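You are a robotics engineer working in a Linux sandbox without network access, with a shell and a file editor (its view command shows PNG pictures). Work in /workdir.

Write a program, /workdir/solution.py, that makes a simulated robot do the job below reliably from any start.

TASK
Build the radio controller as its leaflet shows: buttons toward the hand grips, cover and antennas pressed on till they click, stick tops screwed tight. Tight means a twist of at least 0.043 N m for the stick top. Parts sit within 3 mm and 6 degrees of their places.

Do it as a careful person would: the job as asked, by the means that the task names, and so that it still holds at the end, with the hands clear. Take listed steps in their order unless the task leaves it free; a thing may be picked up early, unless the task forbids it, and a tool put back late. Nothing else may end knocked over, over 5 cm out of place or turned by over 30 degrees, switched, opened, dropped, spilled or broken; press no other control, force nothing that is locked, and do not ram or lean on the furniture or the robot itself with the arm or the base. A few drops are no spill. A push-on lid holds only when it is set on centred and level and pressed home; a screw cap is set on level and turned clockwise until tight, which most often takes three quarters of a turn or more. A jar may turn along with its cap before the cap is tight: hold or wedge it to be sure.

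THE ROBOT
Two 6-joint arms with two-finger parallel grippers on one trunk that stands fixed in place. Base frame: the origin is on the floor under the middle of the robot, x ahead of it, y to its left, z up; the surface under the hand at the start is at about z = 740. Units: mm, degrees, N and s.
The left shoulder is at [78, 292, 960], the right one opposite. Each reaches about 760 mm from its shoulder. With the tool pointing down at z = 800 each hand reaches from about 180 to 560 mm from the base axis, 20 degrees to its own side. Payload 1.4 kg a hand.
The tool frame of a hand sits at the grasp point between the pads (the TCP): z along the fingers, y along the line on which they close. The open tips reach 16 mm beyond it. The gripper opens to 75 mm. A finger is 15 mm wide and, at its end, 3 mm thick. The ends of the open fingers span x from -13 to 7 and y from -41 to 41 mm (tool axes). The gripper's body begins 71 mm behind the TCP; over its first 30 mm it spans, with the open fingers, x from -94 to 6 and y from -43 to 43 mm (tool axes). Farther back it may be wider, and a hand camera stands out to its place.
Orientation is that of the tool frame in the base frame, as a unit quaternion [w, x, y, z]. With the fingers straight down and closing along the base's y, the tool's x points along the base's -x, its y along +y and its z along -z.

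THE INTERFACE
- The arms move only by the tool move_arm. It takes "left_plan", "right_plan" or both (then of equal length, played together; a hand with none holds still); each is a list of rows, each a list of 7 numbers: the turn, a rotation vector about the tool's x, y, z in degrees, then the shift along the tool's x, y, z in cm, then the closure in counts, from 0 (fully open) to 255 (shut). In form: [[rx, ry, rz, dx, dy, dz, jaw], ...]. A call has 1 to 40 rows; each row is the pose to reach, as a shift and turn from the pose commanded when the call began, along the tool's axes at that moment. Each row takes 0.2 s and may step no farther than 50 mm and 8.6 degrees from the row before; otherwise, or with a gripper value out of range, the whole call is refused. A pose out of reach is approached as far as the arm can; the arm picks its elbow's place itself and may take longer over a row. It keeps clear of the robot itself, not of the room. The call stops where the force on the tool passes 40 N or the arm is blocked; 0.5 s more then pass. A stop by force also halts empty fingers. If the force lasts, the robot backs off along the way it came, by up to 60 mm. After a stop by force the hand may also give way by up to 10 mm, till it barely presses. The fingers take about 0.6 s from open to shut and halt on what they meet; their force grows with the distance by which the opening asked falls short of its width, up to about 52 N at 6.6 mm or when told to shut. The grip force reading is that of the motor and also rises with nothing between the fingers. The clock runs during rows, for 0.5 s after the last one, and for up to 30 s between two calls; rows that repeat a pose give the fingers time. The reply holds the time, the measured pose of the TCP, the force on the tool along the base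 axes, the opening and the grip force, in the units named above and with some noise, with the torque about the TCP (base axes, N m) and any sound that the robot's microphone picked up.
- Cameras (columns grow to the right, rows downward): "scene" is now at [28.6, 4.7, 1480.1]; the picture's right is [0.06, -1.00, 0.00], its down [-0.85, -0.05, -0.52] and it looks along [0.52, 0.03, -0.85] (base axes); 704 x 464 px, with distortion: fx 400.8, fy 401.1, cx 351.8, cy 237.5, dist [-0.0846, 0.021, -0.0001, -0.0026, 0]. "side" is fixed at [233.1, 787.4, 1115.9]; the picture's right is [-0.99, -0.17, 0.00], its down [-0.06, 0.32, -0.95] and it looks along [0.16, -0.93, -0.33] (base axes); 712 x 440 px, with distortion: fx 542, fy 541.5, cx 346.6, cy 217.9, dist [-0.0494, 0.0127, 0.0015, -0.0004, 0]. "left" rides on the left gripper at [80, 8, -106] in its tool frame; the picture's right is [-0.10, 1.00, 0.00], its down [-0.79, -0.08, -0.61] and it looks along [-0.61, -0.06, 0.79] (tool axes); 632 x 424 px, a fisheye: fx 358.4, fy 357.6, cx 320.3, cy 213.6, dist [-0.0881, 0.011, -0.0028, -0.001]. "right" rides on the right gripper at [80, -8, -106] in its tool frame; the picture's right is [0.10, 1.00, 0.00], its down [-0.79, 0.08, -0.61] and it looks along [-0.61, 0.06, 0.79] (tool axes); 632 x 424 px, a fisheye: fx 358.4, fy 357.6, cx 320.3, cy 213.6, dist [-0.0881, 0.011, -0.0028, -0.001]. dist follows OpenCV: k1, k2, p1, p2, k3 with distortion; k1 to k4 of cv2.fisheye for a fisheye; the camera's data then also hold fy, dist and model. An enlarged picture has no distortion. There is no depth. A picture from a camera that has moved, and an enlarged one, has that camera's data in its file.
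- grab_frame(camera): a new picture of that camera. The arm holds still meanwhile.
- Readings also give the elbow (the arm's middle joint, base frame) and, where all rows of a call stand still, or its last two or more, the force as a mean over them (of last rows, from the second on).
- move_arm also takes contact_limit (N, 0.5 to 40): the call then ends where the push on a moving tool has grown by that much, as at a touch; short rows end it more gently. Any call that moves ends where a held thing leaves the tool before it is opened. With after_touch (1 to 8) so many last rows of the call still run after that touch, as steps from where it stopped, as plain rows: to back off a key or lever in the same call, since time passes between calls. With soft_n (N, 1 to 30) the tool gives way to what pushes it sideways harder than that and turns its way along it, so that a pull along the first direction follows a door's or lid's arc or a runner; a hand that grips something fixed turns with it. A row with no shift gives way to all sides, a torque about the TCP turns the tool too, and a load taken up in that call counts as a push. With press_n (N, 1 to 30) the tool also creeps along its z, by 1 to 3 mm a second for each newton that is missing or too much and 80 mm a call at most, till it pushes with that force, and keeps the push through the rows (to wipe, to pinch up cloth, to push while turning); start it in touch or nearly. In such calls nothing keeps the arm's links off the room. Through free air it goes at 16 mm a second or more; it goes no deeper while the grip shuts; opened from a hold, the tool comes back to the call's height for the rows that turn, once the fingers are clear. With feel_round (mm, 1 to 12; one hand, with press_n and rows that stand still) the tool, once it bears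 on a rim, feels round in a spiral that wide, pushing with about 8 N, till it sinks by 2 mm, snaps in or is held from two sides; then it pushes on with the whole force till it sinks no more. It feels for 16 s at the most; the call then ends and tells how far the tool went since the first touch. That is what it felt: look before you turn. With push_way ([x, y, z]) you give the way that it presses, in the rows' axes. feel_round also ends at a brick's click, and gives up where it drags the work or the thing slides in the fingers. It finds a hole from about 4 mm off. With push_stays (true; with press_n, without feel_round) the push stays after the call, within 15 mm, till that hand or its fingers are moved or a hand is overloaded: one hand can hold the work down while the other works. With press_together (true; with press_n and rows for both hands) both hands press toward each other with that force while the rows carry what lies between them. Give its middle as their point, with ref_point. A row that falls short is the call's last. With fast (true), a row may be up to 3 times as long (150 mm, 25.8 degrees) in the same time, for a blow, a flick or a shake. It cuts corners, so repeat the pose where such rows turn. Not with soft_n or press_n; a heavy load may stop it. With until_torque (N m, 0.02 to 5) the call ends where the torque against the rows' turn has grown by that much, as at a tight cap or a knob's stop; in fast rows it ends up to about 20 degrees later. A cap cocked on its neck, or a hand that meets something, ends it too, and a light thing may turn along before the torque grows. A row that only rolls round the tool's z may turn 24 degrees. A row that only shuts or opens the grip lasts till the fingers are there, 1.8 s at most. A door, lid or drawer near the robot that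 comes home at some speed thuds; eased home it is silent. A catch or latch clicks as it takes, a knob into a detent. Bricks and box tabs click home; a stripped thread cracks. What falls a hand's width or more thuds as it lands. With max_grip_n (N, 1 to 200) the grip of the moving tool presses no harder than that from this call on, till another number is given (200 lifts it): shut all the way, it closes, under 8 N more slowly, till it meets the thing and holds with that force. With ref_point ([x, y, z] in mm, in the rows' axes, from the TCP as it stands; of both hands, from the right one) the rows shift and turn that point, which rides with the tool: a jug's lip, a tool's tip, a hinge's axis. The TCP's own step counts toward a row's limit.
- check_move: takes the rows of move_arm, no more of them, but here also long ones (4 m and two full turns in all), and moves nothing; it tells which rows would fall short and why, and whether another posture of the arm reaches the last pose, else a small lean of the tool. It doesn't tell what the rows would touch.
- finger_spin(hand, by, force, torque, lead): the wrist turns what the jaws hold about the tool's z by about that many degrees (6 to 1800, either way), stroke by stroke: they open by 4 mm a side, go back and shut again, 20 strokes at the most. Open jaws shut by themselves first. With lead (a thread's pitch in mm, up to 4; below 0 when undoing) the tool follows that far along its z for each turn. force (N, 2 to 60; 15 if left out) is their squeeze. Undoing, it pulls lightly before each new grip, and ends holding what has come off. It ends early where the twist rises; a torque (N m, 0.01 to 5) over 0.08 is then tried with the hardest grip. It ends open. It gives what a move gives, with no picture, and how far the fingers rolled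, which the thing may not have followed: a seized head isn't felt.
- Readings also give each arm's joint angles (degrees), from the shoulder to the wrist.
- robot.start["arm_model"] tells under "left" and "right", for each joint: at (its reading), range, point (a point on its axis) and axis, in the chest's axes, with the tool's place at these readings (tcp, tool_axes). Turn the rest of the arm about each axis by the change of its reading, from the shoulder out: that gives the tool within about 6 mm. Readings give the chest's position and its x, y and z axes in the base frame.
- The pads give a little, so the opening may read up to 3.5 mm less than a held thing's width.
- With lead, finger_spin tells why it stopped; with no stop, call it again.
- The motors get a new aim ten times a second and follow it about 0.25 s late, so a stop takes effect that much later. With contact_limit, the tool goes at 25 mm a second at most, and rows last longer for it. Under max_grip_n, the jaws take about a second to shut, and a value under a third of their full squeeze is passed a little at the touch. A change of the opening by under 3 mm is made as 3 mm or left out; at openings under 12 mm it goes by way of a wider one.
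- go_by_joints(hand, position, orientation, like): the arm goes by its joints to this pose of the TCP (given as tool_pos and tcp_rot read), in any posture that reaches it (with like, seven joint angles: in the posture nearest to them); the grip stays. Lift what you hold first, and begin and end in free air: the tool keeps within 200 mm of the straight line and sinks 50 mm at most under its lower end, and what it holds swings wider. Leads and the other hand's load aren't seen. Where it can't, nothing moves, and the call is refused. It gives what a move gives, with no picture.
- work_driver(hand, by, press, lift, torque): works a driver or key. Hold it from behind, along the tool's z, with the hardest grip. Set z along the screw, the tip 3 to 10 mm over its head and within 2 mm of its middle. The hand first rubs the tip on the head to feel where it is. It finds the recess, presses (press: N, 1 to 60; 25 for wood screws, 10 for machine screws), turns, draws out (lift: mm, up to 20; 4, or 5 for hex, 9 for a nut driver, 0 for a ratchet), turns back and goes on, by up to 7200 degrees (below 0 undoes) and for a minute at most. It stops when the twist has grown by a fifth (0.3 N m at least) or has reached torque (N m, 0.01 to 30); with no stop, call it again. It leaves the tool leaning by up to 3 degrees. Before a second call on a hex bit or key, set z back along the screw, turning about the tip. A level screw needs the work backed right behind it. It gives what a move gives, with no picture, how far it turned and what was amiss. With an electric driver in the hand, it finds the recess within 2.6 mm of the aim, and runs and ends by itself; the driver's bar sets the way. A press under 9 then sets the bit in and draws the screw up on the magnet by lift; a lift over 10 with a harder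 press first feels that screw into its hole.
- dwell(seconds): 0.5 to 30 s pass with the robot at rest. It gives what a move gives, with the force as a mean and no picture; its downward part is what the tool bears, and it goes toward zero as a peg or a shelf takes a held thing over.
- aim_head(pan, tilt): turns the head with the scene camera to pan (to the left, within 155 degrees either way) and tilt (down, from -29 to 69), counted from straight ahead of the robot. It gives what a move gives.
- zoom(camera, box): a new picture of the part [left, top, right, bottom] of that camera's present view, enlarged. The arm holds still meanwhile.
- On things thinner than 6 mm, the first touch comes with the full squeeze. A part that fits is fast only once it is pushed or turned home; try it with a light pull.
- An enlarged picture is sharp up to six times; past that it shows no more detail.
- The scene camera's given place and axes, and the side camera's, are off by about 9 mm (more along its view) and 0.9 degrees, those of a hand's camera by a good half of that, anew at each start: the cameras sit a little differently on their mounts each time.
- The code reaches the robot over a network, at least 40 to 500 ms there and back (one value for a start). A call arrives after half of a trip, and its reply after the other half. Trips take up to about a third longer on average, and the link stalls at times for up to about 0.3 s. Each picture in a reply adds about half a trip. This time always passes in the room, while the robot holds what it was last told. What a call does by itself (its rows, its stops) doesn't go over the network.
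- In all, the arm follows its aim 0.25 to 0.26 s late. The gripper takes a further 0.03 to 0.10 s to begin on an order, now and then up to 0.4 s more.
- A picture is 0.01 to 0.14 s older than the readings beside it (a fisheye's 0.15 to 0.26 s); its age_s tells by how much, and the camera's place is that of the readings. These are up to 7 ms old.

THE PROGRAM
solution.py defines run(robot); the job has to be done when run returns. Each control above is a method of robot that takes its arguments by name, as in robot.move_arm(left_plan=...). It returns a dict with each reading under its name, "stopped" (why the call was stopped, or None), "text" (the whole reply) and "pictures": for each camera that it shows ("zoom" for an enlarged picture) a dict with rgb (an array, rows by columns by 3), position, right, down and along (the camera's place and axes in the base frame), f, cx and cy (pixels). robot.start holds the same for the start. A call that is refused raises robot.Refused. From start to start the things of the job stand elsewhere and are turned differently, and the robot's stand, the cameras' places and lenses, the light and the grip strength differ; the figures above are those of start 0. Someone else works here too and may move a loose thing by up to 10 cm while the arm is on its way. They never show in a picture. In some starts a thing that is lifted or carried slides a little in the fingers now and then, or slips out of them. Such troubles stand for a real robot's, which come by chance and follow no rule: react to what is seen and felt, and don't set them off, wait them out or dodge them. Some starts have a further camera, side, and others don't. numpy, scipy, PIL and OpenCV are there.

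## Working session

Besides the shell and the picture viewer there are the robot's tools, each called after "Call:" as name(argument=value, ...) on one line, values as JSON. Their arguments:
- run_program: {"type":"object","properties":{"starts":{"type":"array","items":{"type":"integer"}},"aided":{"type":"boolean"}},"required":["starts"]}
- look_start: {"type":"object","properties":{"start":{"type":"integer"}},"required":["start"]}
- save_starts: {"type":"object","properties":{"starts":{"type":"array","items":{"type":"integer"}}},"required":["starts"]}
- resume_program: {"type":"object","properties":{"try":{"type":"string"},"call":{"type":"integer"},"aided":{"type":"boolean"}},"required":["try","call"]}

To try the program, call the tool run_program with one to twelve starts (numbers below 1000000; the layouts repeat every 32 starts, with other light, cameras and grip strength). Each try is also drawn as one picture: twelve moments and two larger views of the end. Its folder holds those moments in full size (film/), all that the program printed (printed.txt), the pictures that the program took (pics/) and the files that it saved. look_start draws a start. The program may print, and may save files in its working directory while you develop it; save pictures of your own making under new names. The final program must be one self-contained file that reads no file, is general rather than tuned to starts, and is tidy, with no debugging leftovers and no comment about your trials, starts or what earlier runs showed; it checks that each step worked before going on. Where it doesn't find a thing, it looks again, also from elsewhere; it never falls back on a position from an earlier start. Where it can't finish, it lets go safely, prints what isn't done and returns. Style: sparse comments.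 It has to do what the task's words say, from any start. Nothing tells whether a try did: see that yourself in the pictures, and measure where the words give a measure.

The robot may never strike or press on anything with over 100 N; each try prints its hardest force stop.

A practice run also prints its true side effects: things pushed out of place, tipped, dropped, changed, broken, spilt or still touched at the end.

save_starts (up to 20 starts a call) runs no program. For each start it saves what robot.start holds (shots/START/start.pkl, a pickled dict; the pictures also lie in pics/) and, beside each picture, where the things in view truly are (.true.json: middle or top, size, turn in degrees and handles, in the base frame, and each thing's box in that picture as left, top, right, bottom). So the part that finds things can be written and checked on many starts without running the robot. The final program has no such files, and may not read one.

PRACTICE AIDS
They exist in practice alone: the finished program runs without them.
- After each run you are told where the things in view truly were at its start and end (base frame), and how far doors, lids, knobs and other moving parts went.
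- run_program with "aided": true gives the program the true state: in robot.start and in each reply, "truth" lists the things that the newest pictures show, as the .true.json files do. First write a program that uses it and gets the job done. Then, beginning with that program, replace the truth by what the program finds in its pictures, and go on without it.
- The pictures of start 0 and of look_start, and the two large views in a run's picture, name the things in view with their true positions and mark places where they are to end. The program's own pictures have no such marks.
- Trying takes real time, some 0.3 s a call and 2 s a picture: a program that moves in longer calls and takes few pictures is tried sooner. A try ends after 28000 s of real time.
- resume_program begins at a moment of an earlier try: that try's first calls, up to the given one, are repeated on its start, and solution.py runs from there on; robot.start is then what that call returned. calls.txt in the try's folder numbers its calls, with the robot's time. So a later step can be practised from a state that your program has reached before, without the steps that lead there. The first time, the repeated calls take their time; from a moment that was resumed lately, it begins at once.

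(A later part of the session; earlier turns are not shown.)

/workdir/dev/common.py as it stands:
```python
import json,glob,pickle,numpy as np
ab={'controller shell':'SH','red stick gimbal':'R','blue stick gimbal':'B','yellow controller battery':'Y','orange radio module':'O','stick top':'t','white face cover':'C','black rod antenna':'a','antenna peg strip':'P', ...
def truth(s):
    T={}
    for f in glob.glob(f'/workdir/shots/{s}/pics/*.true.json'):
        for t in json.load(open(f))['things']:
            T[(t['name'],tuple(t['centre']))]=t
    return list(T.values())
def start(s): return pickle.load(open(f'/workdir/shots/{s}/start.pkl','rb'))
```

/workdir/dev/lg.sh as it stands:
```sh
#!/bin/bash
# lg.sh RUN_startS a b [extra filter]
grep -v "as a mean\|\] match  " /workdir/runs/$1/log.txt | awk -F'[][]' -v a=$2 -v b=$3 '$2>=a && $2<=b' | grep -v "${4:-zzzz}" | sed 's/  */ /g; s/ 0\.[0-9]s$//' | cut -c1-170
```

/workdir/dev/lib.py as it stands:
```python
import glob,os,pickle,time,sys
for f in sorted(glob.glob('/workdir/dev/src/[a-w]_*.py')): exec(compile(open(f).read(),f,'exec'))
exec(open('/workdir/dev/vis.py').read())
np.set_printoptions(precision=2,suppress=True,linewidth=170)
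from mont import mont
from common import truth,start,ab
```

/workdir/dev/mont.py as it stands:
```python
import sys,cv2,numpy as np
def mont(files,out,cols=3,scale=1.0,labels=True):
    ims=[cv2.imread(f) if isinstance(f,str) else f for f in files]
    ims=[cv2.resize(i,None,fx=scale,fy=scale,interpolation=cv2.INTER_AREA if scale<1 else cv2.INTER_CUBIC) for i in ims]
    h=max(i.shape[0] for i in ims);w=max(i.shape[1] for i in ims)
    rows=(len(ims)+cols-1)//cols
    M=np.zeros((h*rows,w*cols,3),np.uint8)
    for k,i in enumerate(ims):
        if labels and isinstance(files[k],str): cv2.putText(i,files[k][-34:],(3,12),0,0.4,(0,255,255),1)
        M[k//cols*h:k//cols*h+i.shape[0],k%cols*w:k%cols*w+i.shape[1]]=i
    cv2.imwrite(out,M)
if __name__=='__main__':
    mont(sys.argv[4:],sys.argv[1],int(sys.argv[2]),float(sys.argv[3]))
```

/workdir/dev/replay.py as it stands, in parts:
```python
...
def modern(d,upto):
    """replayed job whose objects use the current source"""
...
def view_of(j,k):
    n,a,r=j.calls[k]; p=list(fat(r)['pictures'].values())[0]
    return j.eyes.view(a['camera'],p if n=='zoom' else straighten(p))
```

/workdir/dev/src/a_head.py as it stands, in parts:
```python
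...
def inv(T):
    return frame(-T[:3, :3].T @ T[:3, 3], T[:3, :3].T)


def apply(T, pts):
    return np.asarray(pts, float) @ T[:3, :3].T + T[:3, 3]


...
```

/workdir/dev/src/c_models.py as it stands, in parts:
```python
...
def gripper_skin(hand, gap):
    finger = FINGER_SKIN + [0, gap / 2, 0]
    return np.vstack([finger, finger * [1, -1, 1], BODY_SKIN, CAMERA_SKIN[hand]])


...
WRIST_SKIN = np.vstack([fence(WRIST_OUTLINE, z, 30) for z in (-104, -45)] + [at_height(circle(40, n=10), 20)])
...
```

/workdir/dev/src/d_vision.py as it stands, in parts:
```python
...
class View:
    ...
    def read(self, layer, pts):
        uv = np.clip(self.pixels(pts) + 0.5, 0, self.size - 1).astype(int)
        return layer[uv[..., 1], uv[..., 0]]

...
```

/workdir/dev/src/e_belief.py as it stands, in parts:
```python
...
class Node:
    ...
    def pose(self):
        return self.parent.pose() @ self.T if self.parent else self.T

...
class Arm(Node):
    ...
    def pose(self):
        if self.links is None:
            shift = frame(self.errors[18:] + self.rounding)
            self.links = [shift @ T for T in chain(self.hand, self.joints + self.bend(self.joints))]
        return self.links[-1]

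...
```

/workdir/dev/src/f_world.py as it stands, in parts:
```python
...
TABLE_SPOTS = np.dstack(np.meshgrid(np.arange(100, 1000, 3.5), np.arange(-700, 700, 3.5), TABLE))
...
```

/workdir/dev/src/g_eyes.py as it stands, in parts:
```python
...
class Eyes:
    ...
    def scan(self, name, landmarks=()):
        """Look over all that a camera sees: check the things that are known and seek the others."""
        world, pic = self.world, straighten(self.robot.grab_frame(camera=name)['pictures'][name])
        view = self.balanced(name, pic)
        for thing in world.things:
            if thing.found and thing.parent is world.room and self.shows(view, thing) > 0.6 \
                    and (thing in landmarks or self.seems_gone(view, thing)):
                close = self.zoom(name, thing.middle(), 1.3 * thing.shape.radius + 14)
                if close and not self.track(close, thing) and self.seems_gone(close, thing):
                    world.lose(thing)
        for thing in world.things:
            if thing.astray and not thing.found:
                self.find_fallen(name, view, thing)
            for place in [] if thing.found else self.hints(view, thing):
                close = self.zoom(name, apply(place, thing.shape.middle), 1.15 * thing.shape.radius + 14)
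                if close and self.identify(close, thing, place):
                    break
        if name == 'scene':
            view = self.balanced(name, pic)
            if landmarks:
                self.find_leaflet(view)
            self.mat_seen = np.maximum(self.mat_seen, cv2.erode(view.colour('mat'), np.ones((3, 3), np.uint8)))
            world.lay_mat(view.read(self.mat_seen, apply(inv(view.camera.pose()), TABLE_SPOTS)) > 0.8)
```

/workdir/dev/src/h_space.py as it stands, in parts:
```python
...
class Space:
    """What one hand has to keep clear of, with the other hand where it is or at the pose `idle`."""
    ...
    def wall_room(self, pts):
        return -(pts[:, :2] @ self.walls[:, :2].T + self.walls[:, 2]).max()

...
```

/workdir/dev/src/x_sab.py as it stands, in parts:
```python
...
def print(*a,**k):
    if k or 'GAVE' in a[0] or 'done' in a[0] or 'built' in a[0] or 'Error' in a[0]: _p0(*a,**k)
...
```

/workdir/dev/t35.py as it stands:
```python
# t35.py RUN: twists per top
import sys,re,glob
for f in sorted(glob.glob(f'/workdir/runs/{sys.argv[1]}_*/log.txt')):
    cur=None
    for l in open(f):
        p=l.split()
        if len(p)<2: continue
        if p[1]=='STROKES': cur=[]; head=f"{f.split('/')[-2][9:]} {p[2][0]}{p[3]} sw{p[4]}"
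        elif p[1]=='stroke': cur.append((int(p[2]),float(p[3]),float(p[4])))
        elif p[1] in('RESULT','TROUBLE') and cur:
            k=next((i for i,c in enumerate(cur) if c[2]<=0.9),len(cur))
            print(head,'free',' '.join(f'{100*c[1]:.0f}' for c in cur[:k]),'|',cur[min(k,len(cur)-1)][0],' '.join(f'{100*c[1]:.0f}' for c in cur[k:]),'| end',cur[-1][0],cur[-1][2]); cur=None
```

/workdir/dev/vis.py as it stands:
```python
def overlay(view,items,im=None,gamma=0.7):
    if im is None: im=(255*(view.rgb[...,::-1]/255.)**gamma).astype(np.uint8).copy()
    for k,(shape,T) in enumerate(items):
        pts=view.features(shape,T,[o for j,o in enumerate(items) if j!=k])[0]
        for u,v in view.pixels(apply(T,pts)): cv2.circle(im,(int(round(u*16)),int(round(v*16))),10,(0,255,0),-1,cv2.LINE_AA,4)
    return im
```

Call:
run_program(starts=[129,135,146,147,148,149,151,155,157,158,131,133], aided=false)

```text
start 129: the program ran to its end; ended at 1161 s after 553 calls; force stops 0; side effects: none; picture: runs/023_start129/film.png
truly, at the start (base frame, mm): controller shell middle [335.0, -127.0, 752.0], turned -87.0 degrees; red stick gimbal middle [306.0, 60.0, 762.0], turned -21.0 degrees; blue stick gimbal middle [231.0, 36.0, 762.0], turned 163.0 degrees; yellow controller battery middle [241.0, -296.0, 750.0], turned -153.0 degrees; orange radio module middle [241.0, -385.0, 753.0], turned 110.0 degrees; stick top middle [434.0, -189.0, 749.0], turned -12.0 degrees; stick top middle [207.0, -36.0, 749.0], turned -121.0 degrees; white face cover middle [223.0, -165.0, 747.0], turned -90.0 degrees; black rod antenna middle [387.0, -299.0, 790.0], turned -110.0 degrees; black rod antenna middle [368.0, -350.0, 790.0], turned -110.0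 degrees; antenna peg strip middle [377.0, -325.0, 748.0], turned -110.0 degrees; radio controller leaflet middle [584.0, -126.0, 873.0], turned -91.0 degrees; brass thumb nut middle [488.0, 260.0, 746.0], turned -90.0 degrees
truly, at the end (base frame, mm): controller shell middle [335.0, -127.0, 752.0], turned -87.0 degrees; red stick gimbal middle [336.0, -81.0, 767.0], turned 1.0 degrees; blue stick gimbal middle [340.0, -172.0, 767.0], turned -179.0 degrees; yellow controller battery middle [338.0, -126.0, 755.0], turned -87.0 degrees; orange radio module middle [380.0, -125.0, 758.0], turned -87.0 degrees; stick top middle [340.0, -172.0, 790.0], turned -118.0 degrees; stick top middle [336.0, -81.0, 790.0], turned -2.0 degrees; white face cover middle [338.0, -126.0, 763.0], turned -87.0 degrees; black rod antenna middle [378.0, -71.0, 798.0], turned -50.0 degrees; black rod antenna middle [383.0, -179.0, 798.0], turned 144.0 degrees; antenna peg strip middle [377.0, -325.0, 748.0], turned -110.0 degrees; brass thumb nut middle [488.0, 260.0, 746.0], turned -90.0 degrees; orange cell grid middle [498.0, 385.0, 744.0], turned -90.0 degrees; brass thumb nut middle [553.0, 260.0, 746.0], turned -90.0 degrees; radio controller leaflet middle [584.0, -126.0, 873.0], turned -91.0 degrees; blue contact board middle [608.0, 385.0, 744.0], turned -90.0 degrees
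The controller is built.

start 135: the program ran to its end; ended at 991 s after 584 calls; force stops 0; side effects: none; picture: runs/023_start135/film.png
truly, at the start (base frame, mm): controller shell middle [487.0, 36.0, 752.0], turned 28.0 degrees; red stick gimbal middle [414.0, 156.0, 762.0], turned 45.0 degrees; blue stick gimbal middle [292.0, 152.0, 762.0], turned 47.0 degrees; yellow controller battery middle [512.0, -125.0, 750.0], turned 80.0 degrees; orange radio module middle [732.0, -102.0, 753.0], turned 157.0 degrees; stick top middle [686.0, -28.0, 749.0], turned -15.0 degrees; stick top middle [512.0, -230.0, 749.0], turned 118.0 degrees; white face cover middle [348.0, -58.0, 747.0], turned -49.0 degrees; black rod antenna middle [589.0, -61.0, 790.0], turned -33.0 degrees; black rod antenna middle [634.0, -91.0, 790.0], turned -33.0 degrees; brass thumb nut middle [267.0, 423.0, 746.0], turned -45.0 degrees; radio controller leaflet middle [682.0, 209.0, 873.0], turned -35.0 degrees; antenna peg strip middle [612.0, -76.0, 748.0], turned -33.0 degrees; brass thumb nut middle [313.0, 469.0, 746.0], turned -45.0 degrees
truly, at the end (base frame, mm): controller shell middle [486.0, 39.0, 752.0], turned 26.0 degrees; red stick gimbal middle [444.0, 21.0, 767.0], turned 115.0 degrees; blue stick gimbal middle [526.0, 62.0, 767.0], turned -155.0 degrees; yellow controller battery middle [485.0, 42.0, 755.0], turned 26.0 degrees; orange radio module middle [466.0, 80.0, 758.0], turned -154.0 degrees; stick top middle [444.0, 21.0, 790.0], turned 162.0 degrees; stick top middle [526.0, 62.0, 790.0], turned -109.0 degrees; white face cover middle [485.0, 41.0, 763.0], turned 26.0 degrees; black rod antenna middle [418.0, 57.0, 798.0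], turned -18.0 degrees; black rod antenna middle [515.0, 104.0, 798.0], turned -33.0 degrees; brass thumb nut middle [267.0, 423.0, 746.0], turned -45.0 degrees; brass thumb nut middle [313.0, 469.0, 746.0], turned -45.0 degrees; orange cell grid middle [186.0, 518.0, 744.0], turned -45.0 degrees; red dust cap middle [366.0, 522.0, 747.0], turned -45.0 degrees; blue contact board middle [264.0, 596.0, 744.0], turned -45.0 degrees; grey pack lid middle [327.0, 660.0, 748.0], turned -45.0 degrees
blue gimbal: things have been moved
The controller is built.

start 146: the program ran to its end; ended at 1002 s after 619 calls; force stops 0; side effects: none; picture: runs/023_start146/film.png
truly, at the start (base frame, mm): controller shell middle [476.0, 91.0, 752.0], turned 170.0 degrees; red stick gimbal middle [407.0, 344.0, 762.0], turned -51.0 degrees; blue stick gimbal middle [352.0, 195.0, 762.0], turned 153.0 degrees; yellow controller battery middle [374.0, -91.0, 750.0], turned 40.0 degrees; orange radio module middle [661.0, -56.0, 753.0], turned -165.0 degrees; stick top middle [564.0, -61.0, 749.0], turned 76.0 degrees; stick top middle [540.0, -236.0, 749.0], turned -47.0 degrees; white face cover middle [246.0, 41.0, 747.0], turned 141.0 degrees; black rod antenna middle [530.0, -108.0, 790.0], turned -73.0 degrees; black rod antenna middle [546.0, -160.0, 790.0], turned -73.0 degrees; antenna peg strip middle [538.0, -134.0, 748.0], turned -73.0 degrees; brass thumb nut middle [232.0, 458.0, 746.0], turned -45.0 degrees; radio controller leaflet middle [677.0, 235.0, 873.0], turned -36.0 degrees; brass thumb nut middle [278.0, 504.0, 746.0], turned -45.0 degrees
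truly, at the end (base frame, mm): controller shell middle [476.0, 91.0, 752.0], turned 169.0 degrees; red stick gimbal middle [521.0, 79.0, 767.0], turned -102.0 degrees; blue stick gimbal middle [431.0, 98.0, 767.0], turned 77.0 degrees; yellow controller battery middle [476.0, 89.0, 755.0], turned -11.0 degrees; orange radio module middle [467.0, 47.0, 758.0], turned -11.0 degrees; stick top middle [521.0, 79.0, 790.0], turned -136.0 degrees; stick top middle [431.0, 98.0, 790.0], turned 12.0 degrees; white face cover middle [476.0, 89.0, 763.0], turned 169.0 degrees; black rod antenna middle [520.0, 36.0, 798.0], turned -43.0 degrees; black rod antenna middle [414.0, 57.0, 798.0], turned -103.0 degrees; brass thumb nut middle [232.0, 458.0, 746.0], turned -45.0 degrees; brass thumb nut middle [278.0, 504.0, 746.0], turned -45.0 degrees; red dust cap middle [331.0, 557.0, 747.0], turned -45.0 degrees; orange cell grid middle [150.0, 554.0, 744.0], turned -45.0 degrees; blue contact board middle [228.0, 632.0, 744.0], turned -45.0 degrees; antenna peg strip middle [538.0, -134.0, 748.0], turned -73.0 degrees
The controller is built.

start 147: the program ran to its end; ended at 972 s after 625 calls; force stops 0; side effects: none; picture: runs/023_start147/film.png
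truly, at the start (base frame, mm): controller shell middle [428.0, 177.0, 752.0], turned 15.0 degrees; red stick gimbal middle [230.0, 282.0, 762.0], turned -97.0 degrees; blue stick gimbal middle [394.0, 339.0, 762.0], turned -38.0 degrees; yellow controller battery middle [457.0, -102.0, 750.0], turned 79.0 degrees; orange radio module middle [496.0, -42.0, 753.0], turned -127.0 degrees; stick top middle [553.0, -178.0, 749.0], turned 44.0 degrees; stick top middle [682.0, 30.0, 749.0], turned 51.0 degrees; white face cover middle [319.0, 47.0, 747.0], turned 122.0 degrees; black rod antenna middle [531.0, 30.0, 790.0], turned -29.0 degrees; black rod antenna middle [578.0, 3.0, 790.0], turned -29.0 degrees; antenna peg strip middle [555.0, 17.0, 748.0], turned -29.0 degrees; radio controller leaflet middle [682.0, 291.0, 873.0], turned -48.0 degrees; brass thumb nut middle [232.0, 529.0, 746.0], turned -45.0 degrees; brass thumb nut middle [278.0, 575.0, 746.0], turned -45.0 degrees
truly, at the end (base frame, mm): controller shell middle [428.0, 177.0, 752.0], turned 15.0 degrees; red stick gimbal middle [383.0, 168.0, 767.0], turned -166.0 degrees; blue stick gimbal middle [472.0, 192.0, 767.0], turned 14.0 degrees; yellow controller battery middle [427.0, 180.0, 755.0], turned 15.0 degrees; orange radio module middle [416.0, 221.0, 758.0], turned -165.0 degrees; stick top middle [472.0, 192.0, 790.0], turned 178.0 degrees; stick top middle [383.0, 168.0, 790.0], turned -144.0 degrees; white face cover middle [427.0, 180.0, 763.0], turned 15.0 degrees; black rod antenna middle [364.0, 208.0, 798.0], turned 105.0 degrees; black rod antenna middle [468.0, 236.0, 798.0], turned 2.0 degrees; brass thumb nut middle [232.0, 529.0, 746.0], turned -45.0 degrees; brass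 thumb nut middle [278.0, 575.0, 746.0], turned -45.0 degrees; red dust cap middle [331.0, 628.0, 747.0], turned -45.0 degrees; orange cell grid middle [151.0, 624.0, 744.0], turned -45.0 degrees; blue contact board middle [228.0, 702.0, 744.0], turned -45.0 degrees; radio controller leaflet middle [682.0, 291.0, 873.0], turned -48.0 degrees
battery: things have been moved
The controller is built.

start 148: the program ran to its end; ended at 952 s after 592 calls; force stops 0; side effects: none; picture: runs/023_start148/film.png
truly, at the start (base frame, mm): controller shell middle [434.0, 64.0, 752.0], turned 131.0 degrees; red stick gimbal middle [229.0, 58.0, 762.0], turned 68.0 degrees; blue stick gimbal middle [301.0, 173.0, 762.0], turned -30.0 degrees; yellow controller battery middle [500.0, -148.0, 750.0], turned 148.0 degrees; orange radio module middle [592.0, 52.0, 753.0], turned 129.0 degrees; stick top middle [565.0, -209.0, 749.0], turned 51.0 degrees; stick top middle [721.0, -22.0, 749.0], turned 169.0 degrees; white face cover middle [320.0, -22.0, 747.0], turned -47.0 degrees; black rod antenna middle [505.0, -53.0, 790.0], turned -19.0 degrees; black rod antenna middle [556.0, -71.0, 790.0], turned -19.0 degrees; radio controller leaflet middle [595.0, 283.0, 873.0], turned -51.0 degrees; antenna peg strip middle [531.0, -62.0, 748.0], turned -19.0 degrees; brass thumb nut middle [232.0, 458.0, 746.0], turned -45.0 degrees; brass thumb nut middle [278.0, 504.0, 746.0], turned -45.0 degrees
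truly, at the end (base frame, mm): controller shell middle [433.0, 64.0, 752.0], turned 130.0 degrees; red stick gimbal middle [461.0, 27.0, 767.0], turned -51.0 degrees; blue stick gimbal middle [401.0, 97.0, 767.0], turned -51.0 degrees; yellow controller battery middle [431.0, 61.0, 755.0], turned 130.0 degrees; orange radio module middle [399.0, 34.0, 758.0], turned 130.0 degrees; stick top middle [461.0, 27.0, 790.0], turned 169.0 degrees; stick top middle [401.0, 97.0, 790.0], turned -28.0 degrees; white face cover middle [431.0, 62.0, 763.0], turned 131.0 degrees; black rod antenna middle [433.0, -7.0, 798.0], turned 146.0 degrees; black rod antenna middle [363.0, 75.0, 798.0], turned -139.0 degrees; brass thumb nut middle [232.0, 458.0, 746.0], turned -45.0 degrees; brass thumb nut middle [278.0, 504.0, 746.0], turned -45.0 degrees; red dust cap middle [331.0, 557.0, 747.0], turned -45.0 degrees; orange cell grid middle [150.0, 554.0, 744.0], turned -45.0 degrees; radio controller leaflet middle [595.0, 283.0, 873.0], turned -51.0 degrees; blue contact board middle [228.0, 632.0, 744.0], turned -45.0 degrees
The controller is built.

start 149: the program ran to its end; ended at 957 s after 591 calls; force stops 0; side effects: none; picture: runs/023_start149/film.png
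truly, at the start (base frame, mm): controller shell middle [398.0, 147.0, 752.0], turned -54.0 degrees; red stick gimbal middle [199.0, 166.0, 762.0], turned 10.0 degrees; blue stick gimbal middle [233.0, 335.0, 762.0], turned -37.0 degrees; yellow controller battery middle [480.0, -35.0, 750.0], turned 84.0 degrees; orange radio module middle [428.0, -130.0, 753.0], turned -113.0 degrees; stick top middle [595.0, -40.0, 749.0], turned 125.0 degrees; stick top middle [526.0, -161.0, 749.0], turned 145.0 degrees; white face cover middle [334.0, -42.0, 747.0], turned 116.0 degrees; black rod antenna middle [489.0, 53.0, 790.0], turned -42.0 degrees; black rod antenna middle [529.0, 17.0, 790.0], turned -42.0 degrees; antenna peg strip middle [509.0, 35.0, 748.0], turned -42.0 degrees; radio controller leaflet middle [641.0, 266.0, 873.0], turned -57.0 degrees; brass thumb nut middle [197.0, 494.0, 746.0], turned -45.0 degrees; brass thumb nut middle [243.0, 540.0, 746.0], turned -45.0 degrees
truly, at the end (base frame, mm): controller shell middle [398.0, 147.0, 752.0], turned -54.0 degrees; red stick gimbal middle [374.0, 186.0, 767.0], turned -55.0 degrees; blue stick gimbal middle [428.0, 112.0, 767.0], turned 35.0 degrees; yellow controller battery middle [401.0, 149.0, 755.0], turned 126.0 degrees; orange radio module middle [435.0, 174.0, 758.0], turned 126.0 degrees; stick top middle [374.0, 186.0, 790.0], turned 154.0 degrees; stick top middle [428.0, 112.0, 790.0], turned 175.0 degrees; white face cover middle [401.0, 149.0, 763.0], turned -53.0 degrees; black rod antenna middle [404.0, 218.0, 798.0], turned 63.0 degrees; black rod antenna middle [467.0, 131.0, 798.0], turned -27.0 degrees; brass thumb nut middle [197.0, 494.0, 746.0], turned -45.0 degrees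; brass thumb nut middle [243.0, 540.0, 746.0], turned -45.0 degrees; red dust cap middle [296.0, 593.0, 747.0], turned -45.0 degrees; orange cell grid middle [115.0, 589.0, 744.0], turned -45.0 degrees; blue contact board middle [193.0, 667.0, 744.0], turned -45.0 degrees; radio controller leaflet middle [641.0, 266.0, 873.0], turned -57.0 degrees
blue gimbal: things have been moved
The controller is built.

start 151: the program ran to its end; ended at 869 s after 508 calls; force stops 0; side effects: none; picture: runs/023_start151/film.png
truly, at the start (base frame, mm): controller shell middle [425.0, -209.0, 752.0], turned -74.0 degrees; red stick gimbal middle [393.0, -67.0, 762.0], turned 117.0 degrees; blue stick gimbal middle [331.0, 6.0, 762.0], turned 17.0 degrees; yellow controller battery middle [427.0, -501.0, 750.0], turned -64.0 degrees; orange radio module middle [257.0, -319.0, 753.0], turned 117.0 degrees; stick top middle [324.0, -443.0, 749.0], turned -57.0 degrees; stick top middle [271.0, -378.0, 749.0], turned 72.0 degrees; white face cover middle [278.0, -196.0, 747.0], turned -101.0 degrees; black rod antenna middle [385.0, -367.0, 790.0], turned -82.0 degrees; black rod antenna middle [393.0, -421.0, 790.0], turned -82.0 degrees; antenna peg strip middle [389.0, -394.0, 748.0], turned -82.0 degrees; brass thumb nut middle [538.0, 210.0, 746.0], turned -90.0 degrees; radio controller leaflet middle [691.0, -247.0, 873.0], turned -104.0 degrees
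truly, at the end (base frame, mm): controller shell middle [424.0, -209.0, 752.0], turned -75.0 degrees; red stick gimbal middle [415.0, -164.0, 767.0], turned 14.0 degrees; blue stick gimbal middle [439.0, -253.0, 767.0], turned 104.0 degrees; yellow controller battery middle [427.0, -208.0, 755.0], turned -75.0 degrees; orange radio module middle [468.0, -197.0, 758.0], turned 105.0 degrees; stick top middle [439.0, -253.0, 790.0], turned -180.0 degrees; stick top middle [415.0, -164.0, 790.0], turned -169.0 degrees; white face cover middle [427.0, -208.0, 763.0], turned -75.0 degrees; black rod antenna middle [454.0, -145.0, 798.0], turned -66.0 degrees; black rod antenna middle [482.0, -249.0, 798.0], turned -96.0 degrees; antenna peg strip middle [389.0, -394.0, 748.0], turned -82.0 degrees; brass thumb nut middle [538.0, 210.0, 746.0], turned -90.0 degrees; orange cell grid middle [548.0, 335.0, 744.0], turned -90.0 degrees; brass thumb nut middle [603.0, 210.0, 746.0], turned -90.0 degrees; pack case middle [598.0, 485.0, 793.0], turned -90.0 degrees; blue contact board middle [658.0, 335.0, 744.0], turned -90.0 degrees
The controller is built.

start 155: the program ran to its end; ended at 1016 s after 569 calls; force stops 0; side effects: none; picture: runs/023_start155/film.png
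truly, at the start (base frame, mm): controller shell middle [520.0, 20.0, 752.0], turned -92.0 degrees; red stick gimbal middle [416.0, 144.0, 762.0], turned 127.0 degrees; blue stick gimbal middle [355.0, 223.0, 762.0], turned 168.0 degrees; yellow controller battery middle [544.0, -171.0, 750.0], turned 96.0 degrees; orange radio module middle [304.0, 16.0, 753.0], turned -66.0 degrees; stick top middle [634.0, -110.0, 749.0], turned 46.0 degrees; stick top middle [545.0, -241.0, 749.0], turned 42.0 degrees; white face cover middle [416.0, -100.0, 747.0], turned -45.0 degrees; black rod antenna middle [696.0, -66.0, 790.0], turned -27.0 degrees; black rod antenna middle [744.0, -91.0, 790.0], turned -27.0 degrees; brass thumb nut middle [303.0, 387.0, 746.0], turned -45.0 degrees; radio controller leaflet middle [630.0, 238.0, 873.0], turned -48.0 degrees; brass thumb nut middle [349.0, 433.0, 746.0], turned -45.0 degrees
truly, at the end (base frame, mm): controller shell middle [516.0, 25.0, 752.0], turned -106.0 degrees; red stick gimbal middle [531.0, 68.0, 767.0], turned 164.0 degrees; blue stick gimbal middle [507.0, -20.0, 767.0], turned 73.0 degrees; yellow controller battery middle [519.0, 24.0, 755.0], turned 74.0 degrees; orange radio module middle [560.0, 13.0, 758.0], turned 74.0 degrees; stick top middle [531.0, 68.0, 790.0], turned 47.0 degrees; stick top middle [507.0, -20.0, 790.0], turned 66.0 degrees; white face cover middle [519.0, 24.0, 763.0], turned -106.0 degrees; black rod antenna middle [575.0, 64.0, 798.0], turned -42.0 degrees; black rod antenna middle [546.0, -40.0, 798.0], turned -26.0 degrees; brass thumb nut middle [303.0, 387.0, 746.0], turned -45.0 degrees; brass thumb nut middle [349.0, 433.0, 746.0], turned -45.0 degrees; orange cell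 grid middle [221.0, 483.0, 744.0], turned -45.0 degrees; red dust cap middle [402.0, 486.0, 747.0], turned -45.0 degrees; blue contact board middle [299.0, 561.0, 744.0], turned -45.0 degrees; grey pack lid middle [363.0, 624.0, 748.0], turned -45.0 degrees
The controller is built.

start 157: the program ran to its end; ended at 1005 s after 635 calls; force stops 0; side effects: none; picture: runs/023_start157/film.png
truly, at the start (base frame, mm): controller shell middle [488.0, 35.0, 752.0], turned -22.0 degrees; red stick gimbal middle [437.0, 216.0, 762.0], turned -103.0 degrees; blue stick gimbal middle [384.0, 272.0, 762.0], turned 158.0 degrees; yellow controller battery middle [482.0, -138.0, 750.0], turned -119.0 degrees; orange radio module middle [571.0, -154.0, 753.0], turned -44.0 degrees; stick top middle [645.0, -186.0, 749.0], turned 122.0 degrees; stick top middle [522.0, -263.0, 749.0], turned 123.0 degrees; white face cover middle [354.0, -41.0, 747.0], turned 146.0 degrees; black rod antenna middle [671.0, -9.0, 790.0], turned -63.0 degrees; black rod antenna middle [695.0, -57.0, 790.0], turned -63.0 degrees; radio controller leaflet middle [663.0, 216.0, 873.0], turned -44.0 degrees; brass thumb nut middle [267.0, 423.0, 746.0], turned -45.0 degrees; brass thumb nut middle [313.0, 469.0, 746.0], turned -45.0 degrees; antenna peg strip middle [683.0, -33.0, 748.0], turned -63.0 degrees
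truly, at the end (base frame, mm): controller shell middle [485.0, 35.0, 752.0], turned -25.0 degrees; red stick gimbal middle [444.0, 57.0, 767.0], turned -115.0 degrees; blue stick gimbal middle [528.0, 19.0, 767.0], turned 64.0 degrees; yellow controller battery middle [487.0, 38.0, 755.0], turned -25.0 degrees; orange radio module middle [504.0, 77.0, 758.0], turned -25.0 degrees; stick top middle [444.0, 57.0, 790.0], turned -91.0 degrees; stick top middle [528.0, 19.0, 790.0], turned -166.0 degrees; white face cover middle [486.0, 38.0, 763.0], turned -24.0 degrees; black rod antenna middle [455.0, 100.0, 798.0], turned -94.0 degrees; black rod antenna middle [553.0, 55.0, 798.0], turned -92.0 degrees; brass thumb nut middle [267.0, 423.0, 746.0], turned -45.0 degrees; brass thumb nut middle [313.0, 469.0, 746.0], turned -45.0 degrees; red dust cap middle [366.0, 522.0, 747.0], turned -45.0 degrees; orange cell grid middle [186.0, 518.0, 744.0], turned -45.0 degrees; blue contact board middle [264.0, 596.0, 744.0], turned -45.0 degrees; grey pack lid middle [327.0, 660.0, 748.0], turned -45.0 degrees
top of the red stick: the top of the red stick is not home yet
The controller is built.

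start 158: the program ran to its end; ended at 1113 s after 583 calls; force stops 0; side effects: none; picture: runs/023_start158/film.png
truly, at the start (base frame, mm): controller shell middle [440.0, 34.0, 752.0], turned -45.0 degrees; red stick gimbal middle [304.0, 246.0, 762.0], turned -65.0 degrees; blue stick gimbal middle [501.0, 177.0, 762.0], turned 60.0 degrees; yellow controller battery middle [522.0, -131.0, 750.0], turned 17.0 degrees; orange radio module middle [485.0, -252.0, 753.0], turned -27.0 degrees; stick top middle [691.0, -23.0, 749.0], turned -151.0 degrees; stick top middle [311.0, 109.0, 749.0], turned 93.0 degrees; white face cover middle [390.0, -64.0, 747.0], turned -45.0 degrees; black rod antenna middle [589.0, 29.0, 790.0], turned -42.0 degrees; black rod antenna middle [629.0, -7.0, 790.0], turned -42.0 degrees; brass thumb nut middle [267.0, 423.0, 746.0], turned -45.0 degrees; brass thumb nut middle [313.0, 469.0, 746.0], turned -45.0 degrees; radio controller leaflet middle [683.0, 241.0, 873.0], turned -38.0 degrees; red dust cap middle [366.0, 522.0, 747.0], turned -45.0 degrees; antenna peg strip middle [609.0, 11.0, 748.0], turned -42.0 degrees; orange cell grid middle [186.0, 518.0, 744.0], turned -45.0 degrees
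truly, at the end (base frame, mm): controller shell middle [441.0, 33.0, 752.0], turned -45.0 degrees; red stick gimbal middle [411.0, 68.0, 767.0], turned -46.0 degrees; blue stick gimbal middle [476.0, 3.0, 767.0], turned 44.0 degrees; yellow controller battery middle [444.0, 36.0, 755.0], turned -45.0 degrees; orange radio module middle [473.0, 66.0, 758.0], turned 135.0 degrees; stick top middle [476.0, 3.0, 790.0], turned 59.0 degrees; stick top middle [411.0, 68.0, 790.0], turned -119.0 degrees; white face cover middle [443.0, 36.0, 763.0], turned -45.0 degrees; black rod antenna middle [436.0, 104.0, 798.0], turned -11.0 degrees; black rod antenna middle [512.0, 28.0, 798.0], turned -73.0 degrees; brass thumb nut middle [267.0, 423.0, 746.0], turned -45.0 degrees; brass thumb nut middle [313.0, 469.0, 746.0], turned -45.0 degrees; orange cell grid middle [186.0, 518.0, 744.0], turned -45.0 degrees; red dust cap middle [366.0, 522.0, 747.0], turned -45.0 degrees; blue contact board middle [264.0, 596.0, 744.0], turned -45.0 degrees; grey pack lid middle [327.0, 660.0, 748.0], turned -45.0 degrees
The controller is built.

start 131: the program ran to its end; ended at 959 s after 521 calls; force stops 0; side effects: none; picture: runs/023_start131/film.png
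truly, at the start (base frame, mm): controller shell middle [312.0, 99.0, 752.0], turned 83.0 degrees; red stick gimbal middle [243.0, 298.0, 762.0], turned -163.0 degrees; blue stick gimbal middle [419.0, 215.0, 762.0], turned 36.0 degrees; yellow controller battery middle [561.0, -88.0, 750.0], turned -100.0 degrees; orange radio module middle [386.0, -73.0, 753.0], turned -152.0 degrees; stick top middle [481.0, -72.0, 749.0], turned -149.0 degrees; stick top middle [510.0, 138.0, 749.0], turned 44.0 degrees; white face cover middle [470.0, -184.0, 747.0], turned -52.0 degrees; black rod antenna middle [468.0, 13.0, 790.0], turned -42.0 degrees; black rod antenna middle [508.0, -23.0, 790.0], turned -42.0 degrees; antenna peg strip middle [488.0, -5.0, 748.0], turned -42.0 degrees; brass thumb nut middle [197.0, 494.0, 746.0], turned -45.0 degrees; radio controller leaflet middle [641.0, 248.0, 873.0], turned -44.0 degrees; brass thumb nut middle [243.0, 540.0, 746.0], turned -45.0 degrees; red dust cap middle [296.0, 593.0, 747.0], turned -45.0 degrees
truly, at the end (base frame, mm): controller shell middle [312.0, 98.0, 752.0], turned 82.0 degrees; red stick gimbal middle [303.0, 53.0, 767.0], turned 171.0 degrees; blue stick gimbal middle [316.0, 144.0, 767.0], turned 81.0 degrees; yellow controller battery middle [309.0, 99.0, 755.0], turned 82.0 degrees; orange radio module middle [267.0, 104.0, 758.0], turned -98.0 degrees; stick top middle [303.0, 53.0, 790.0], turned 29.0 degrees; stick top middle [316.0, 144.0, 790.0], turned 117.0 degrees; white face cover middle [309.0, 98.0, 763.0], turned 82.0 degrees; black rod antenna middle [259.0, 51.0, 798.0], turned -177.0 degrees; black rod antenna middle [274.0, 158.0, 798.0], turned -12.0 degrees; brass thumb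 nut middle [197.0, 494.0, 746.0], turned -45.0 degrees; brass thumb nut middle [243.0, 540.0, 746.0], turned -45.0 degrees; red dust cap middle [296.0, 593.0, 747.0], turned -45.0 degrees; orange cell grid middle [115.0, 589.0, 744.0], turned -45.0 degrees; blue contact board middle [193.0, 667.0, 744.0], turned -45.0 degrees; antenna peg strip middle [488.0, -5.0, 748.0], turned -42.0 degrees
cover: right arm: stopped in row 34 (right hand): the arm was blocked
cover: right arm: stopped in row 4 (right hand): the arm was blocked
The controller is built.

start 133: the program ran to its end; ended at 1060 s after 584 calls; force stops 0; side effects: none; picture: runs/023_start133/film.png
truly, at the start (base frame, mm): controller shell middle [450.0, 53.0, 752.0], turned -71.0 degrees; red stick gimbal middle [296.0, 251.0, 762.0], turned -101.0 degrees; blue stick gimbal middle [394.0, 245.0, 762.0], turned 172.0 degrees; yellow controller battery middle [297.0, 148.0, 750.0], turned -152.0 degrees; orange radio module middle [645.0, -201.0, 753.0], turned -122.0 degrees; stick top middle [689.0, -86.0, 749.0], turned 145.0 degrees; stick top middle [299.0, -27.0, 749.0], turned 71.0 degrees; white face cover middle [530.0, -157.0, 747.0], turned 145.0 degrees; black rod antenna middle [589.0, -9.0, 790.0], turned -54.0 degrees; black rod antenna middle [621.0, -53.0, 790.0], turned -54.0 degrees; brass thumb nut middle [267.0, 423.0, 746.0], turned -45.0 degrees; antenna peg strip middle [605.0, -31.0, 748.0], turned -54.0 degrees; radio controller leaflet middle [702.0, 129.0, 873.0], turned -48.0 degrees; brass thumb nut middle [313.0, 469.0, 746.0], turned -45.0 degrees
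truly, at the end (base frame, mm): controller shell middle [449.0, 54.0, 752.0], turned -73.0 degrees; red stick gimbal middle [438.0, 99.0, 767.0], turned -74.0 degrees; blue stick gimbal middle [465.0, 11.0, 767.0], turned -164.0 degrees; yellow controller battery middle [452.0, 55.0, 755.0], turned -73.0 degrees; orange radio module middle [492.0, 68.0, 758.0], turned 107.0 degrees; stick top middle [465.0, 11.0, 790.0], turned -159.0 degrees; stick top middle [438.0, 99.0, 790.0], turned 129.0 degrees; white face cover middle [451.0, 55.0, 763.0], turned -72.0 degrees; black rod antenna middle [476.0, 119.0, 798.0], turned -24.0 degrees; black rod antenna middle [509.0, 16.0, 798.0], turned -100.0 degrees; brass thumb nut middle [267.0, 423.0, 746.0], turned -45.0 degrees; brass thumb nut middle [313.0, 469.0, 746.0], turned -45.0 degrees; red dust cap middle [366.0, 522.0, 747.0], turned -45.0 degrees; orange cell grid middle [186.0, 518.0, 744.0], turned -45.0 degrees; blue contact board middle [264.0, 596.0, 744.0], turned -45.0 degrees; grey pack lid middle [327.0, 660.0, 748.0], turned -45.0 degrees
The controller is built.
```

```bash
cd /workdir/dev; cp ../solution.py sol_023.py; python t35.py 023; for d in ../runs/023_*; do echo -n "$(basename $d) snaps $(grep -c 'heard: snap' $d/log.txt) "; grep NOTE $d/log.txt | grep -v "heard: snap" | cut -c1-160 | head -3; echo; done; grep -n "blocked" ../runs/023_start131/log.txt | cut -c1-300
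```

```text
129 r0 sw210 free -0 -0 2 2 4 1 3 -0 | 1890 -1 6 -0 2 10 8 10 | end 2340 0.18
129 r0 sw210 free 3 3 3 1 5 -2 5 3 | 1890 2 5 4 1 15 8 14 | end 2340 -0.03
131 r0 sw210 free 5 0 4 6 -0 3 4 3 | 1890 5 4 4 4 14 10 11 | end 2340 0.23
131 l0 sw210 free -2 4 0 3 3 0 5 -0 | 1890 2 3 -0 1 12 16 19 | end 2340 -0.12
133 l0 sw210 free 1 2 3 3 -1 2 -4 | 1680 2 3 4 0 0 1 5 17 11 16 | end 2355 -0.31
133 l8 sw210 free 5 2 1 5 0 4 3 | 1680 -0 5 7 6 4 5 1 15 11 14 | end 2355 -0.06
135 l8 sw210 free -4 1 0 3 4 -1 2 2 | 1890 6 8 4 6 13 9 14 | end 2340 0.15
135 l30 sw150 free 4 4 4 4 4 9 3 4 9 3 2 -2 -1 | 2100 4 16 17 20 | end 2325 0.52
146 l16 sw165 free 6 6 4 3 2 8 4 0 3 -0 | 1815 2 5 2 4 1 11 18 14 | end 2340 -0.03
146 l0 sw210 free 1 1 2 3 2 4 1 | 1680 2 7 5 3 1 -1 4 15 14 10 | end 2355 -0.52
147 l0 sw210 free -1 -1 5 3 2 2 6 1 | 1890 -1 1 1 1 11 9 10 | end 2340 0.01
147 l0 sw210 free 2 3 3 2 3 5 2 | 1680 3 1 5 6 1 2 4 14 14 10 | end 2355 -0.52
148 l8 sw210 free 2 0 1 6 2 1 2 3 2 | 2100 2 11 11 10 | end 2325 0.3
148 l0 sw210 free 2 4 4 4 4 0 6 2 | 1890 2 1 5 2 13 13 10 | end 2340 0.08
149 l0 sw210 free 2 2 1 2 5 2 6 -1 | 1890 1 2 2 0 16 11 13 | end 2340 -0.1
149 l8 sw210 free 3 3 2 4 3 3 0 1 1 | 2100 9 14 12 | end 2250 0.3
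151 r0 sw210 free 6 2 1 2 0 2 3 2 | 1890 1 2 2 5 11 9 10 | end 2340 0.13
151 r0 sw210 free 1 -1 2 5 2 4 0 1 | 1890 7 -1 4 7 7 10 10 13 | end 2415 0.26
155 l23 sw150 free 3 4 2 3 1 3 4 3 1 -2 2 2 | 1950 5 1 3 20 15 17 | end 2325 0.31
155 r23 sw150 free 6 1 2 0 3 4 5 7 2 2 2 3 | 1950 2 7 6 18 22 20 | end 2325 0.3
157 l0 sw210 free 2 5 6 3 6 1 6 4 5 | 2100 1 12 9 16 16 15 | end 2475 0.13
157 l36 sw120 free 2 4 4 6 4 3 2 6 3 2 3 5 8 1 4 | 1920 2 5 2 5 14 12 19 | end 2370 0.32
158 l0 sw210 free 4 6 2 4 6 2 2 | 1680 1 2 6 7 6 -0 6 15 11 11 | end 2355 -0.37
158 l8 sw210 free 6 5 4 2 3 3 3 2 | 1890 2 3 4 1 13 11 9 | end 2340 0.05
023_start129 snaps 3 
023_start131 snaps 3 [170] NOTE move_arm ['the right forearm leant on something, up to 27 N', 'stopped in row 34 (right hand): the arm was blocked; the commanded pose is now the mea
[174] NOTE move_arm ['the right forearm leant on something, up to 16 N', 'stopped in row 4 (right hand): the arm was blocked; the commanded pose is now the meas

023_start133 snaps 3 
023_start135 snaps 3 
023_start146 snaps 3 
023_start147 snaps 3 
023_start148 snaps 3 
023_start149 snaps 3 
023_start151 snaps 3 
023_start155 snaps 3 
023_start157 snaps 3 
023_start158 snaps 3 
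234:[170] NOTE move_arm ['the right forearm leant on something, up to 27 N', 'stopped in row 34 (right hand): the arm was blocked; the commanded pose is now the measured one']
235:[170] TROUBLE right arm: stopped in row 34 (right hand): the arm was blocked
240:[174] NOTE move_arm ['the right forearm leant on something, up to 16 N', 'stopped in row 4 (right hand): the arm was blocked; the commanded pose is now the measured one']
241:[174] TROUBLE right arm: stopped in row 4 (right hand): the arm was blocked
```

View /workdir/runs/023_start131/film.png

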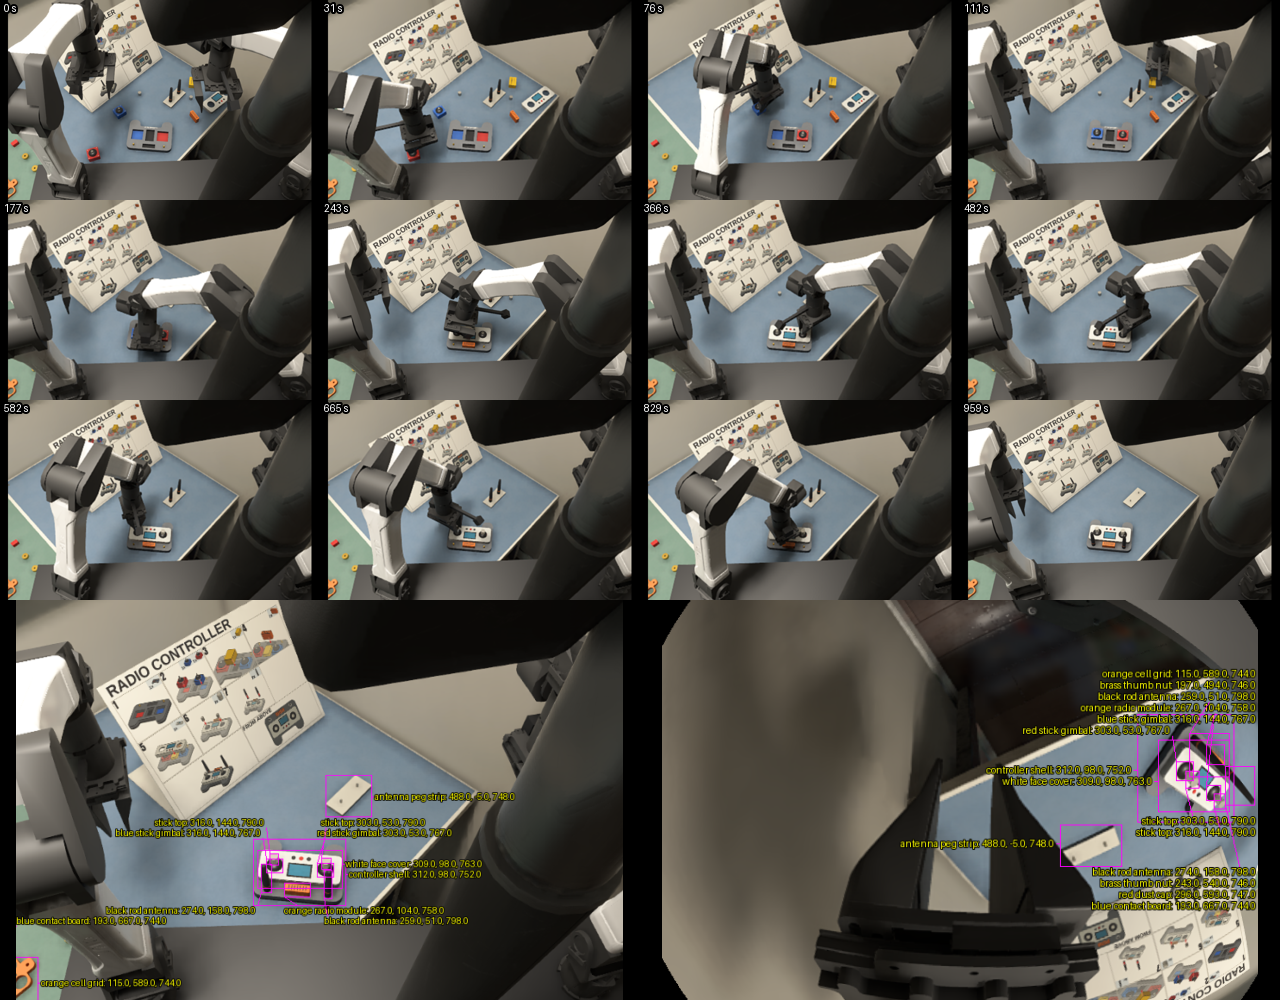

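```bash
cd /workdir/dev; ./lg.sh 023_start131 166 182 'track|match' | cut -c1-170; cat > t47.py <<'EOF'
exec(open('lib.py').read()); exec(open('replay.py').read())
np.set_printoptions(precision=0,suppress=True,linewidth=170)
def say(*a): pass
j=modern(sys.argv[1],int(sys.argv[2])); w=j.world; calls=j.calls
del j.calls; j.eyes.robot=j.motion.robot=None; del j.g; j.hold=j.origin=None
pickle.dump(j,open('/tmp/j47.pkl','wb'))
arm=w.arms['right']; arm.pose(); print('mat',w.mat.round().tolist(),'joints',arm.joints); 
for T in arm.links: print(T[:3,3])
print(arm.pose()[:3,:3].round(2).tolist()); print(calls[int(sys.argv[2])][2]['text'])
w.bumps=0; sp=Space(w,'right'); print([(np.round(e[:2],2).tolist(),round(e[2])) for e in sp.walls if e[1]<-0.3 and e[0]>0.3])
print('wall room hand',sp.wall_room(apply(arm.pose(),gripper_skin('right',arm.gap))),'wrist',sp.wall_room(apply(arm.links[3],WRIST_SKIN)))
EOF
OMP_NUM_THREADS=1 python t47.py 023_start131 170; grep -l "leant on" ../runs/0{17,18,19,20,21,22,23}_*/log.txt
```

```text
[168] track shell e0.84 c0.98 seen0.93 [309.92 100.62 740.07] yaw 82.6 lean 0.0
[168] track battery e0.94 c1.00 seen0.80 [310.33 101.55 744.93] yaw 172.6 lean 0.0
[168] track module e0.90 c1.00 seen0.76 [267.5 106.57 744.85] yaw 82.3 lean 0.4
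[168] track blue e0.86 c0.99 seen0.80 [316.45 147.1 744.79] yaw -7.3 lean 0.1
[168] track red e0.86 c1.00 seen0.78 [304.63 55.26 744.82] yaw -97.5 lean 0.2
[168] RESULT module [-0.39 0.09 -0.13 0.18 -0.31 -0.34] True True False
[169] scan scene missing [] leaflet 1.32
[169] plan cover 2.1
[169] PLAN take cover right 0 58 0 0 0 0.1 False
[169] route right to [ 468.64 -182.88 793.58] n37 top 824
[170] NOTE move_arm ['the right forearm leant on something, up to 27 N', 'stopped in row 34 (right hand): the arm was blocked; the commanded pose is now the measured one'
[170] TROUBLE right arm: stopped in row 34 (right hand): the arm was blocked
[173] scan scene missing [] leaflet 1.32
[173] plan cover 2.7
[173] PLAN take cover right 8 58 0 0 0 0.7 False
[173] route right to [ 468.22 -182.34 794.3 ] n5 top 837
[174] NOTE move_arm ['the right forearm leant on something, up to 16 N', 'stopped in row 4 (right hand): the arm was blocked; the commanded pose is now the measured one']
[174] TROUBLE right arm: stopped in row 4 (right hand): the arm was blocked
[177] scan scene missing [] leaflet 1.32
[177] plan cover 3.3
[177] PLAN take cover right 16 58 0 0 0 1.2 False
[177] route right to [ 467.69 -181.65 794.7 ] n6 top 826
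[180] scan right missing [] leaflet 1.32
[181] track cover e0.94 c1.00 seen1.31 [ 468.75 -183.34 739.96] yaw -52.5 lean 0.0
mat [[208.0, 688.0], [220.0, -204.0], [768.0, -197.0], [756.0, 695.0]] joints [ 12.5  35.2   4.7 -41.4   0.7 -59.9]
[  71.01 -297.3   959.51]
[  90.56 -293.08  959.51]
[ 240.02 -260.84 1174.73]
[ 460.93 -213.19 1062.69]
[ 458.86 -213.63  988.72]
[ 458.86 -213.63  988.72]
[ 424.53 -181.5   823.25]
[[-0.67, 0.74, -0.03], [0.74, 0.67, -0.0], [0.02, -0.02, -1.0]]
t: 195.2
left_tool_pos: [272.5, 359.5, 972.7]
left_tcp_rot: [0.015, -0.132, 0.991, 0.005]
left_force: [-0.5, -0.3, -0.3]
left_moment: [0.02, 0.0, 0.0]
left_finger_gap: 50.0
left_grip_force: 0.0
left_joint angles: [-15.3, -3.3, 0.0, 109.2, 72.3, 90.4, -0.1]
left_elbow: [65.0, 301.1, 1224.0]
right_tool_pos: [425.3, -178.0, 824.5]
right_tcp_rot: [0.008, 0.402, 0.916, 0.013]
right_force: [3.5, 0.0, -0.3]
right_moment: [-0.04, 0.03, -0.03]
right_finger_gap: 67.8
right_grip_force: 0.1
right_joint angles: [12.5, 35.2, 0.0, 94.7, 48.6, 89.3, 59.9]
right_elbow: [228.2, -262.9, 1176.2]
right joints allow a turn about the tool's z of: [50.0, -180.0]
the right forearm leant on something, up to 27 N
chest position: [-0.0, -0.1, 960.1]
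chest axes: [[1.0, 0.0, 0.0], [0.0, 1.0, 0.0], [0.0, 0.0, 1.0]]
stops so far: 1
stopped in row 34 (right hand): the arm was blocked; the commanded pose is now the measured one
[([0.37, -0.93], -468)]
wall room hand 27.960221268576333 wrist 51.44303834864314
../runs/019_start13/log.txt
../runs/023_start131/log.txt
```

```bash
cd /workdir/dev; cat > t48.py <<'EOF'
# dump mat masks after the survey, using the current vision on recorded pictures
exec(open('lib.py').read()); exec(open('replay.py').read())
import glob
def say(*a): pass
for d in sorted(glob.glob('/workdir/runs/02[1-3]_start*'))[int(sys.argv[1])::2]:
    d=os.path.basename(d)
    first=[l for l in open(f'/workdir/runs/{d}/log.txt') if 'PLAN take' in l][0]; k=int(first[1:first.index(']')])
    j=modern(d,k); w=j.world
    kk=max(i for i in range(1,k+1) if j.calls[i][0]=='grab_frame' and j.calls[i][1]['camera']=='scene')
    view=view_of(j,kk); pts=apply(inv(view.camera.pose()),TABLE_SPOTS)
    pickle.dump(dict(seen=view.read(j.eyes.mat_seen,pts)>0.8,rgb=view.read(view.rgb,pts),mat=w.mat),open(f'/tmp/mat_{d}.pkl','wb'))
EOF
export OMP_NUM_THREADS=1; (timeout 570 python t48.py 0 2>&1 | tail -3 &) ; timeout 570 python t48.py 1 2>&1 | tail -3; ls /tmp/mat_0*.pkl | wc -l
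```

```text
32
```

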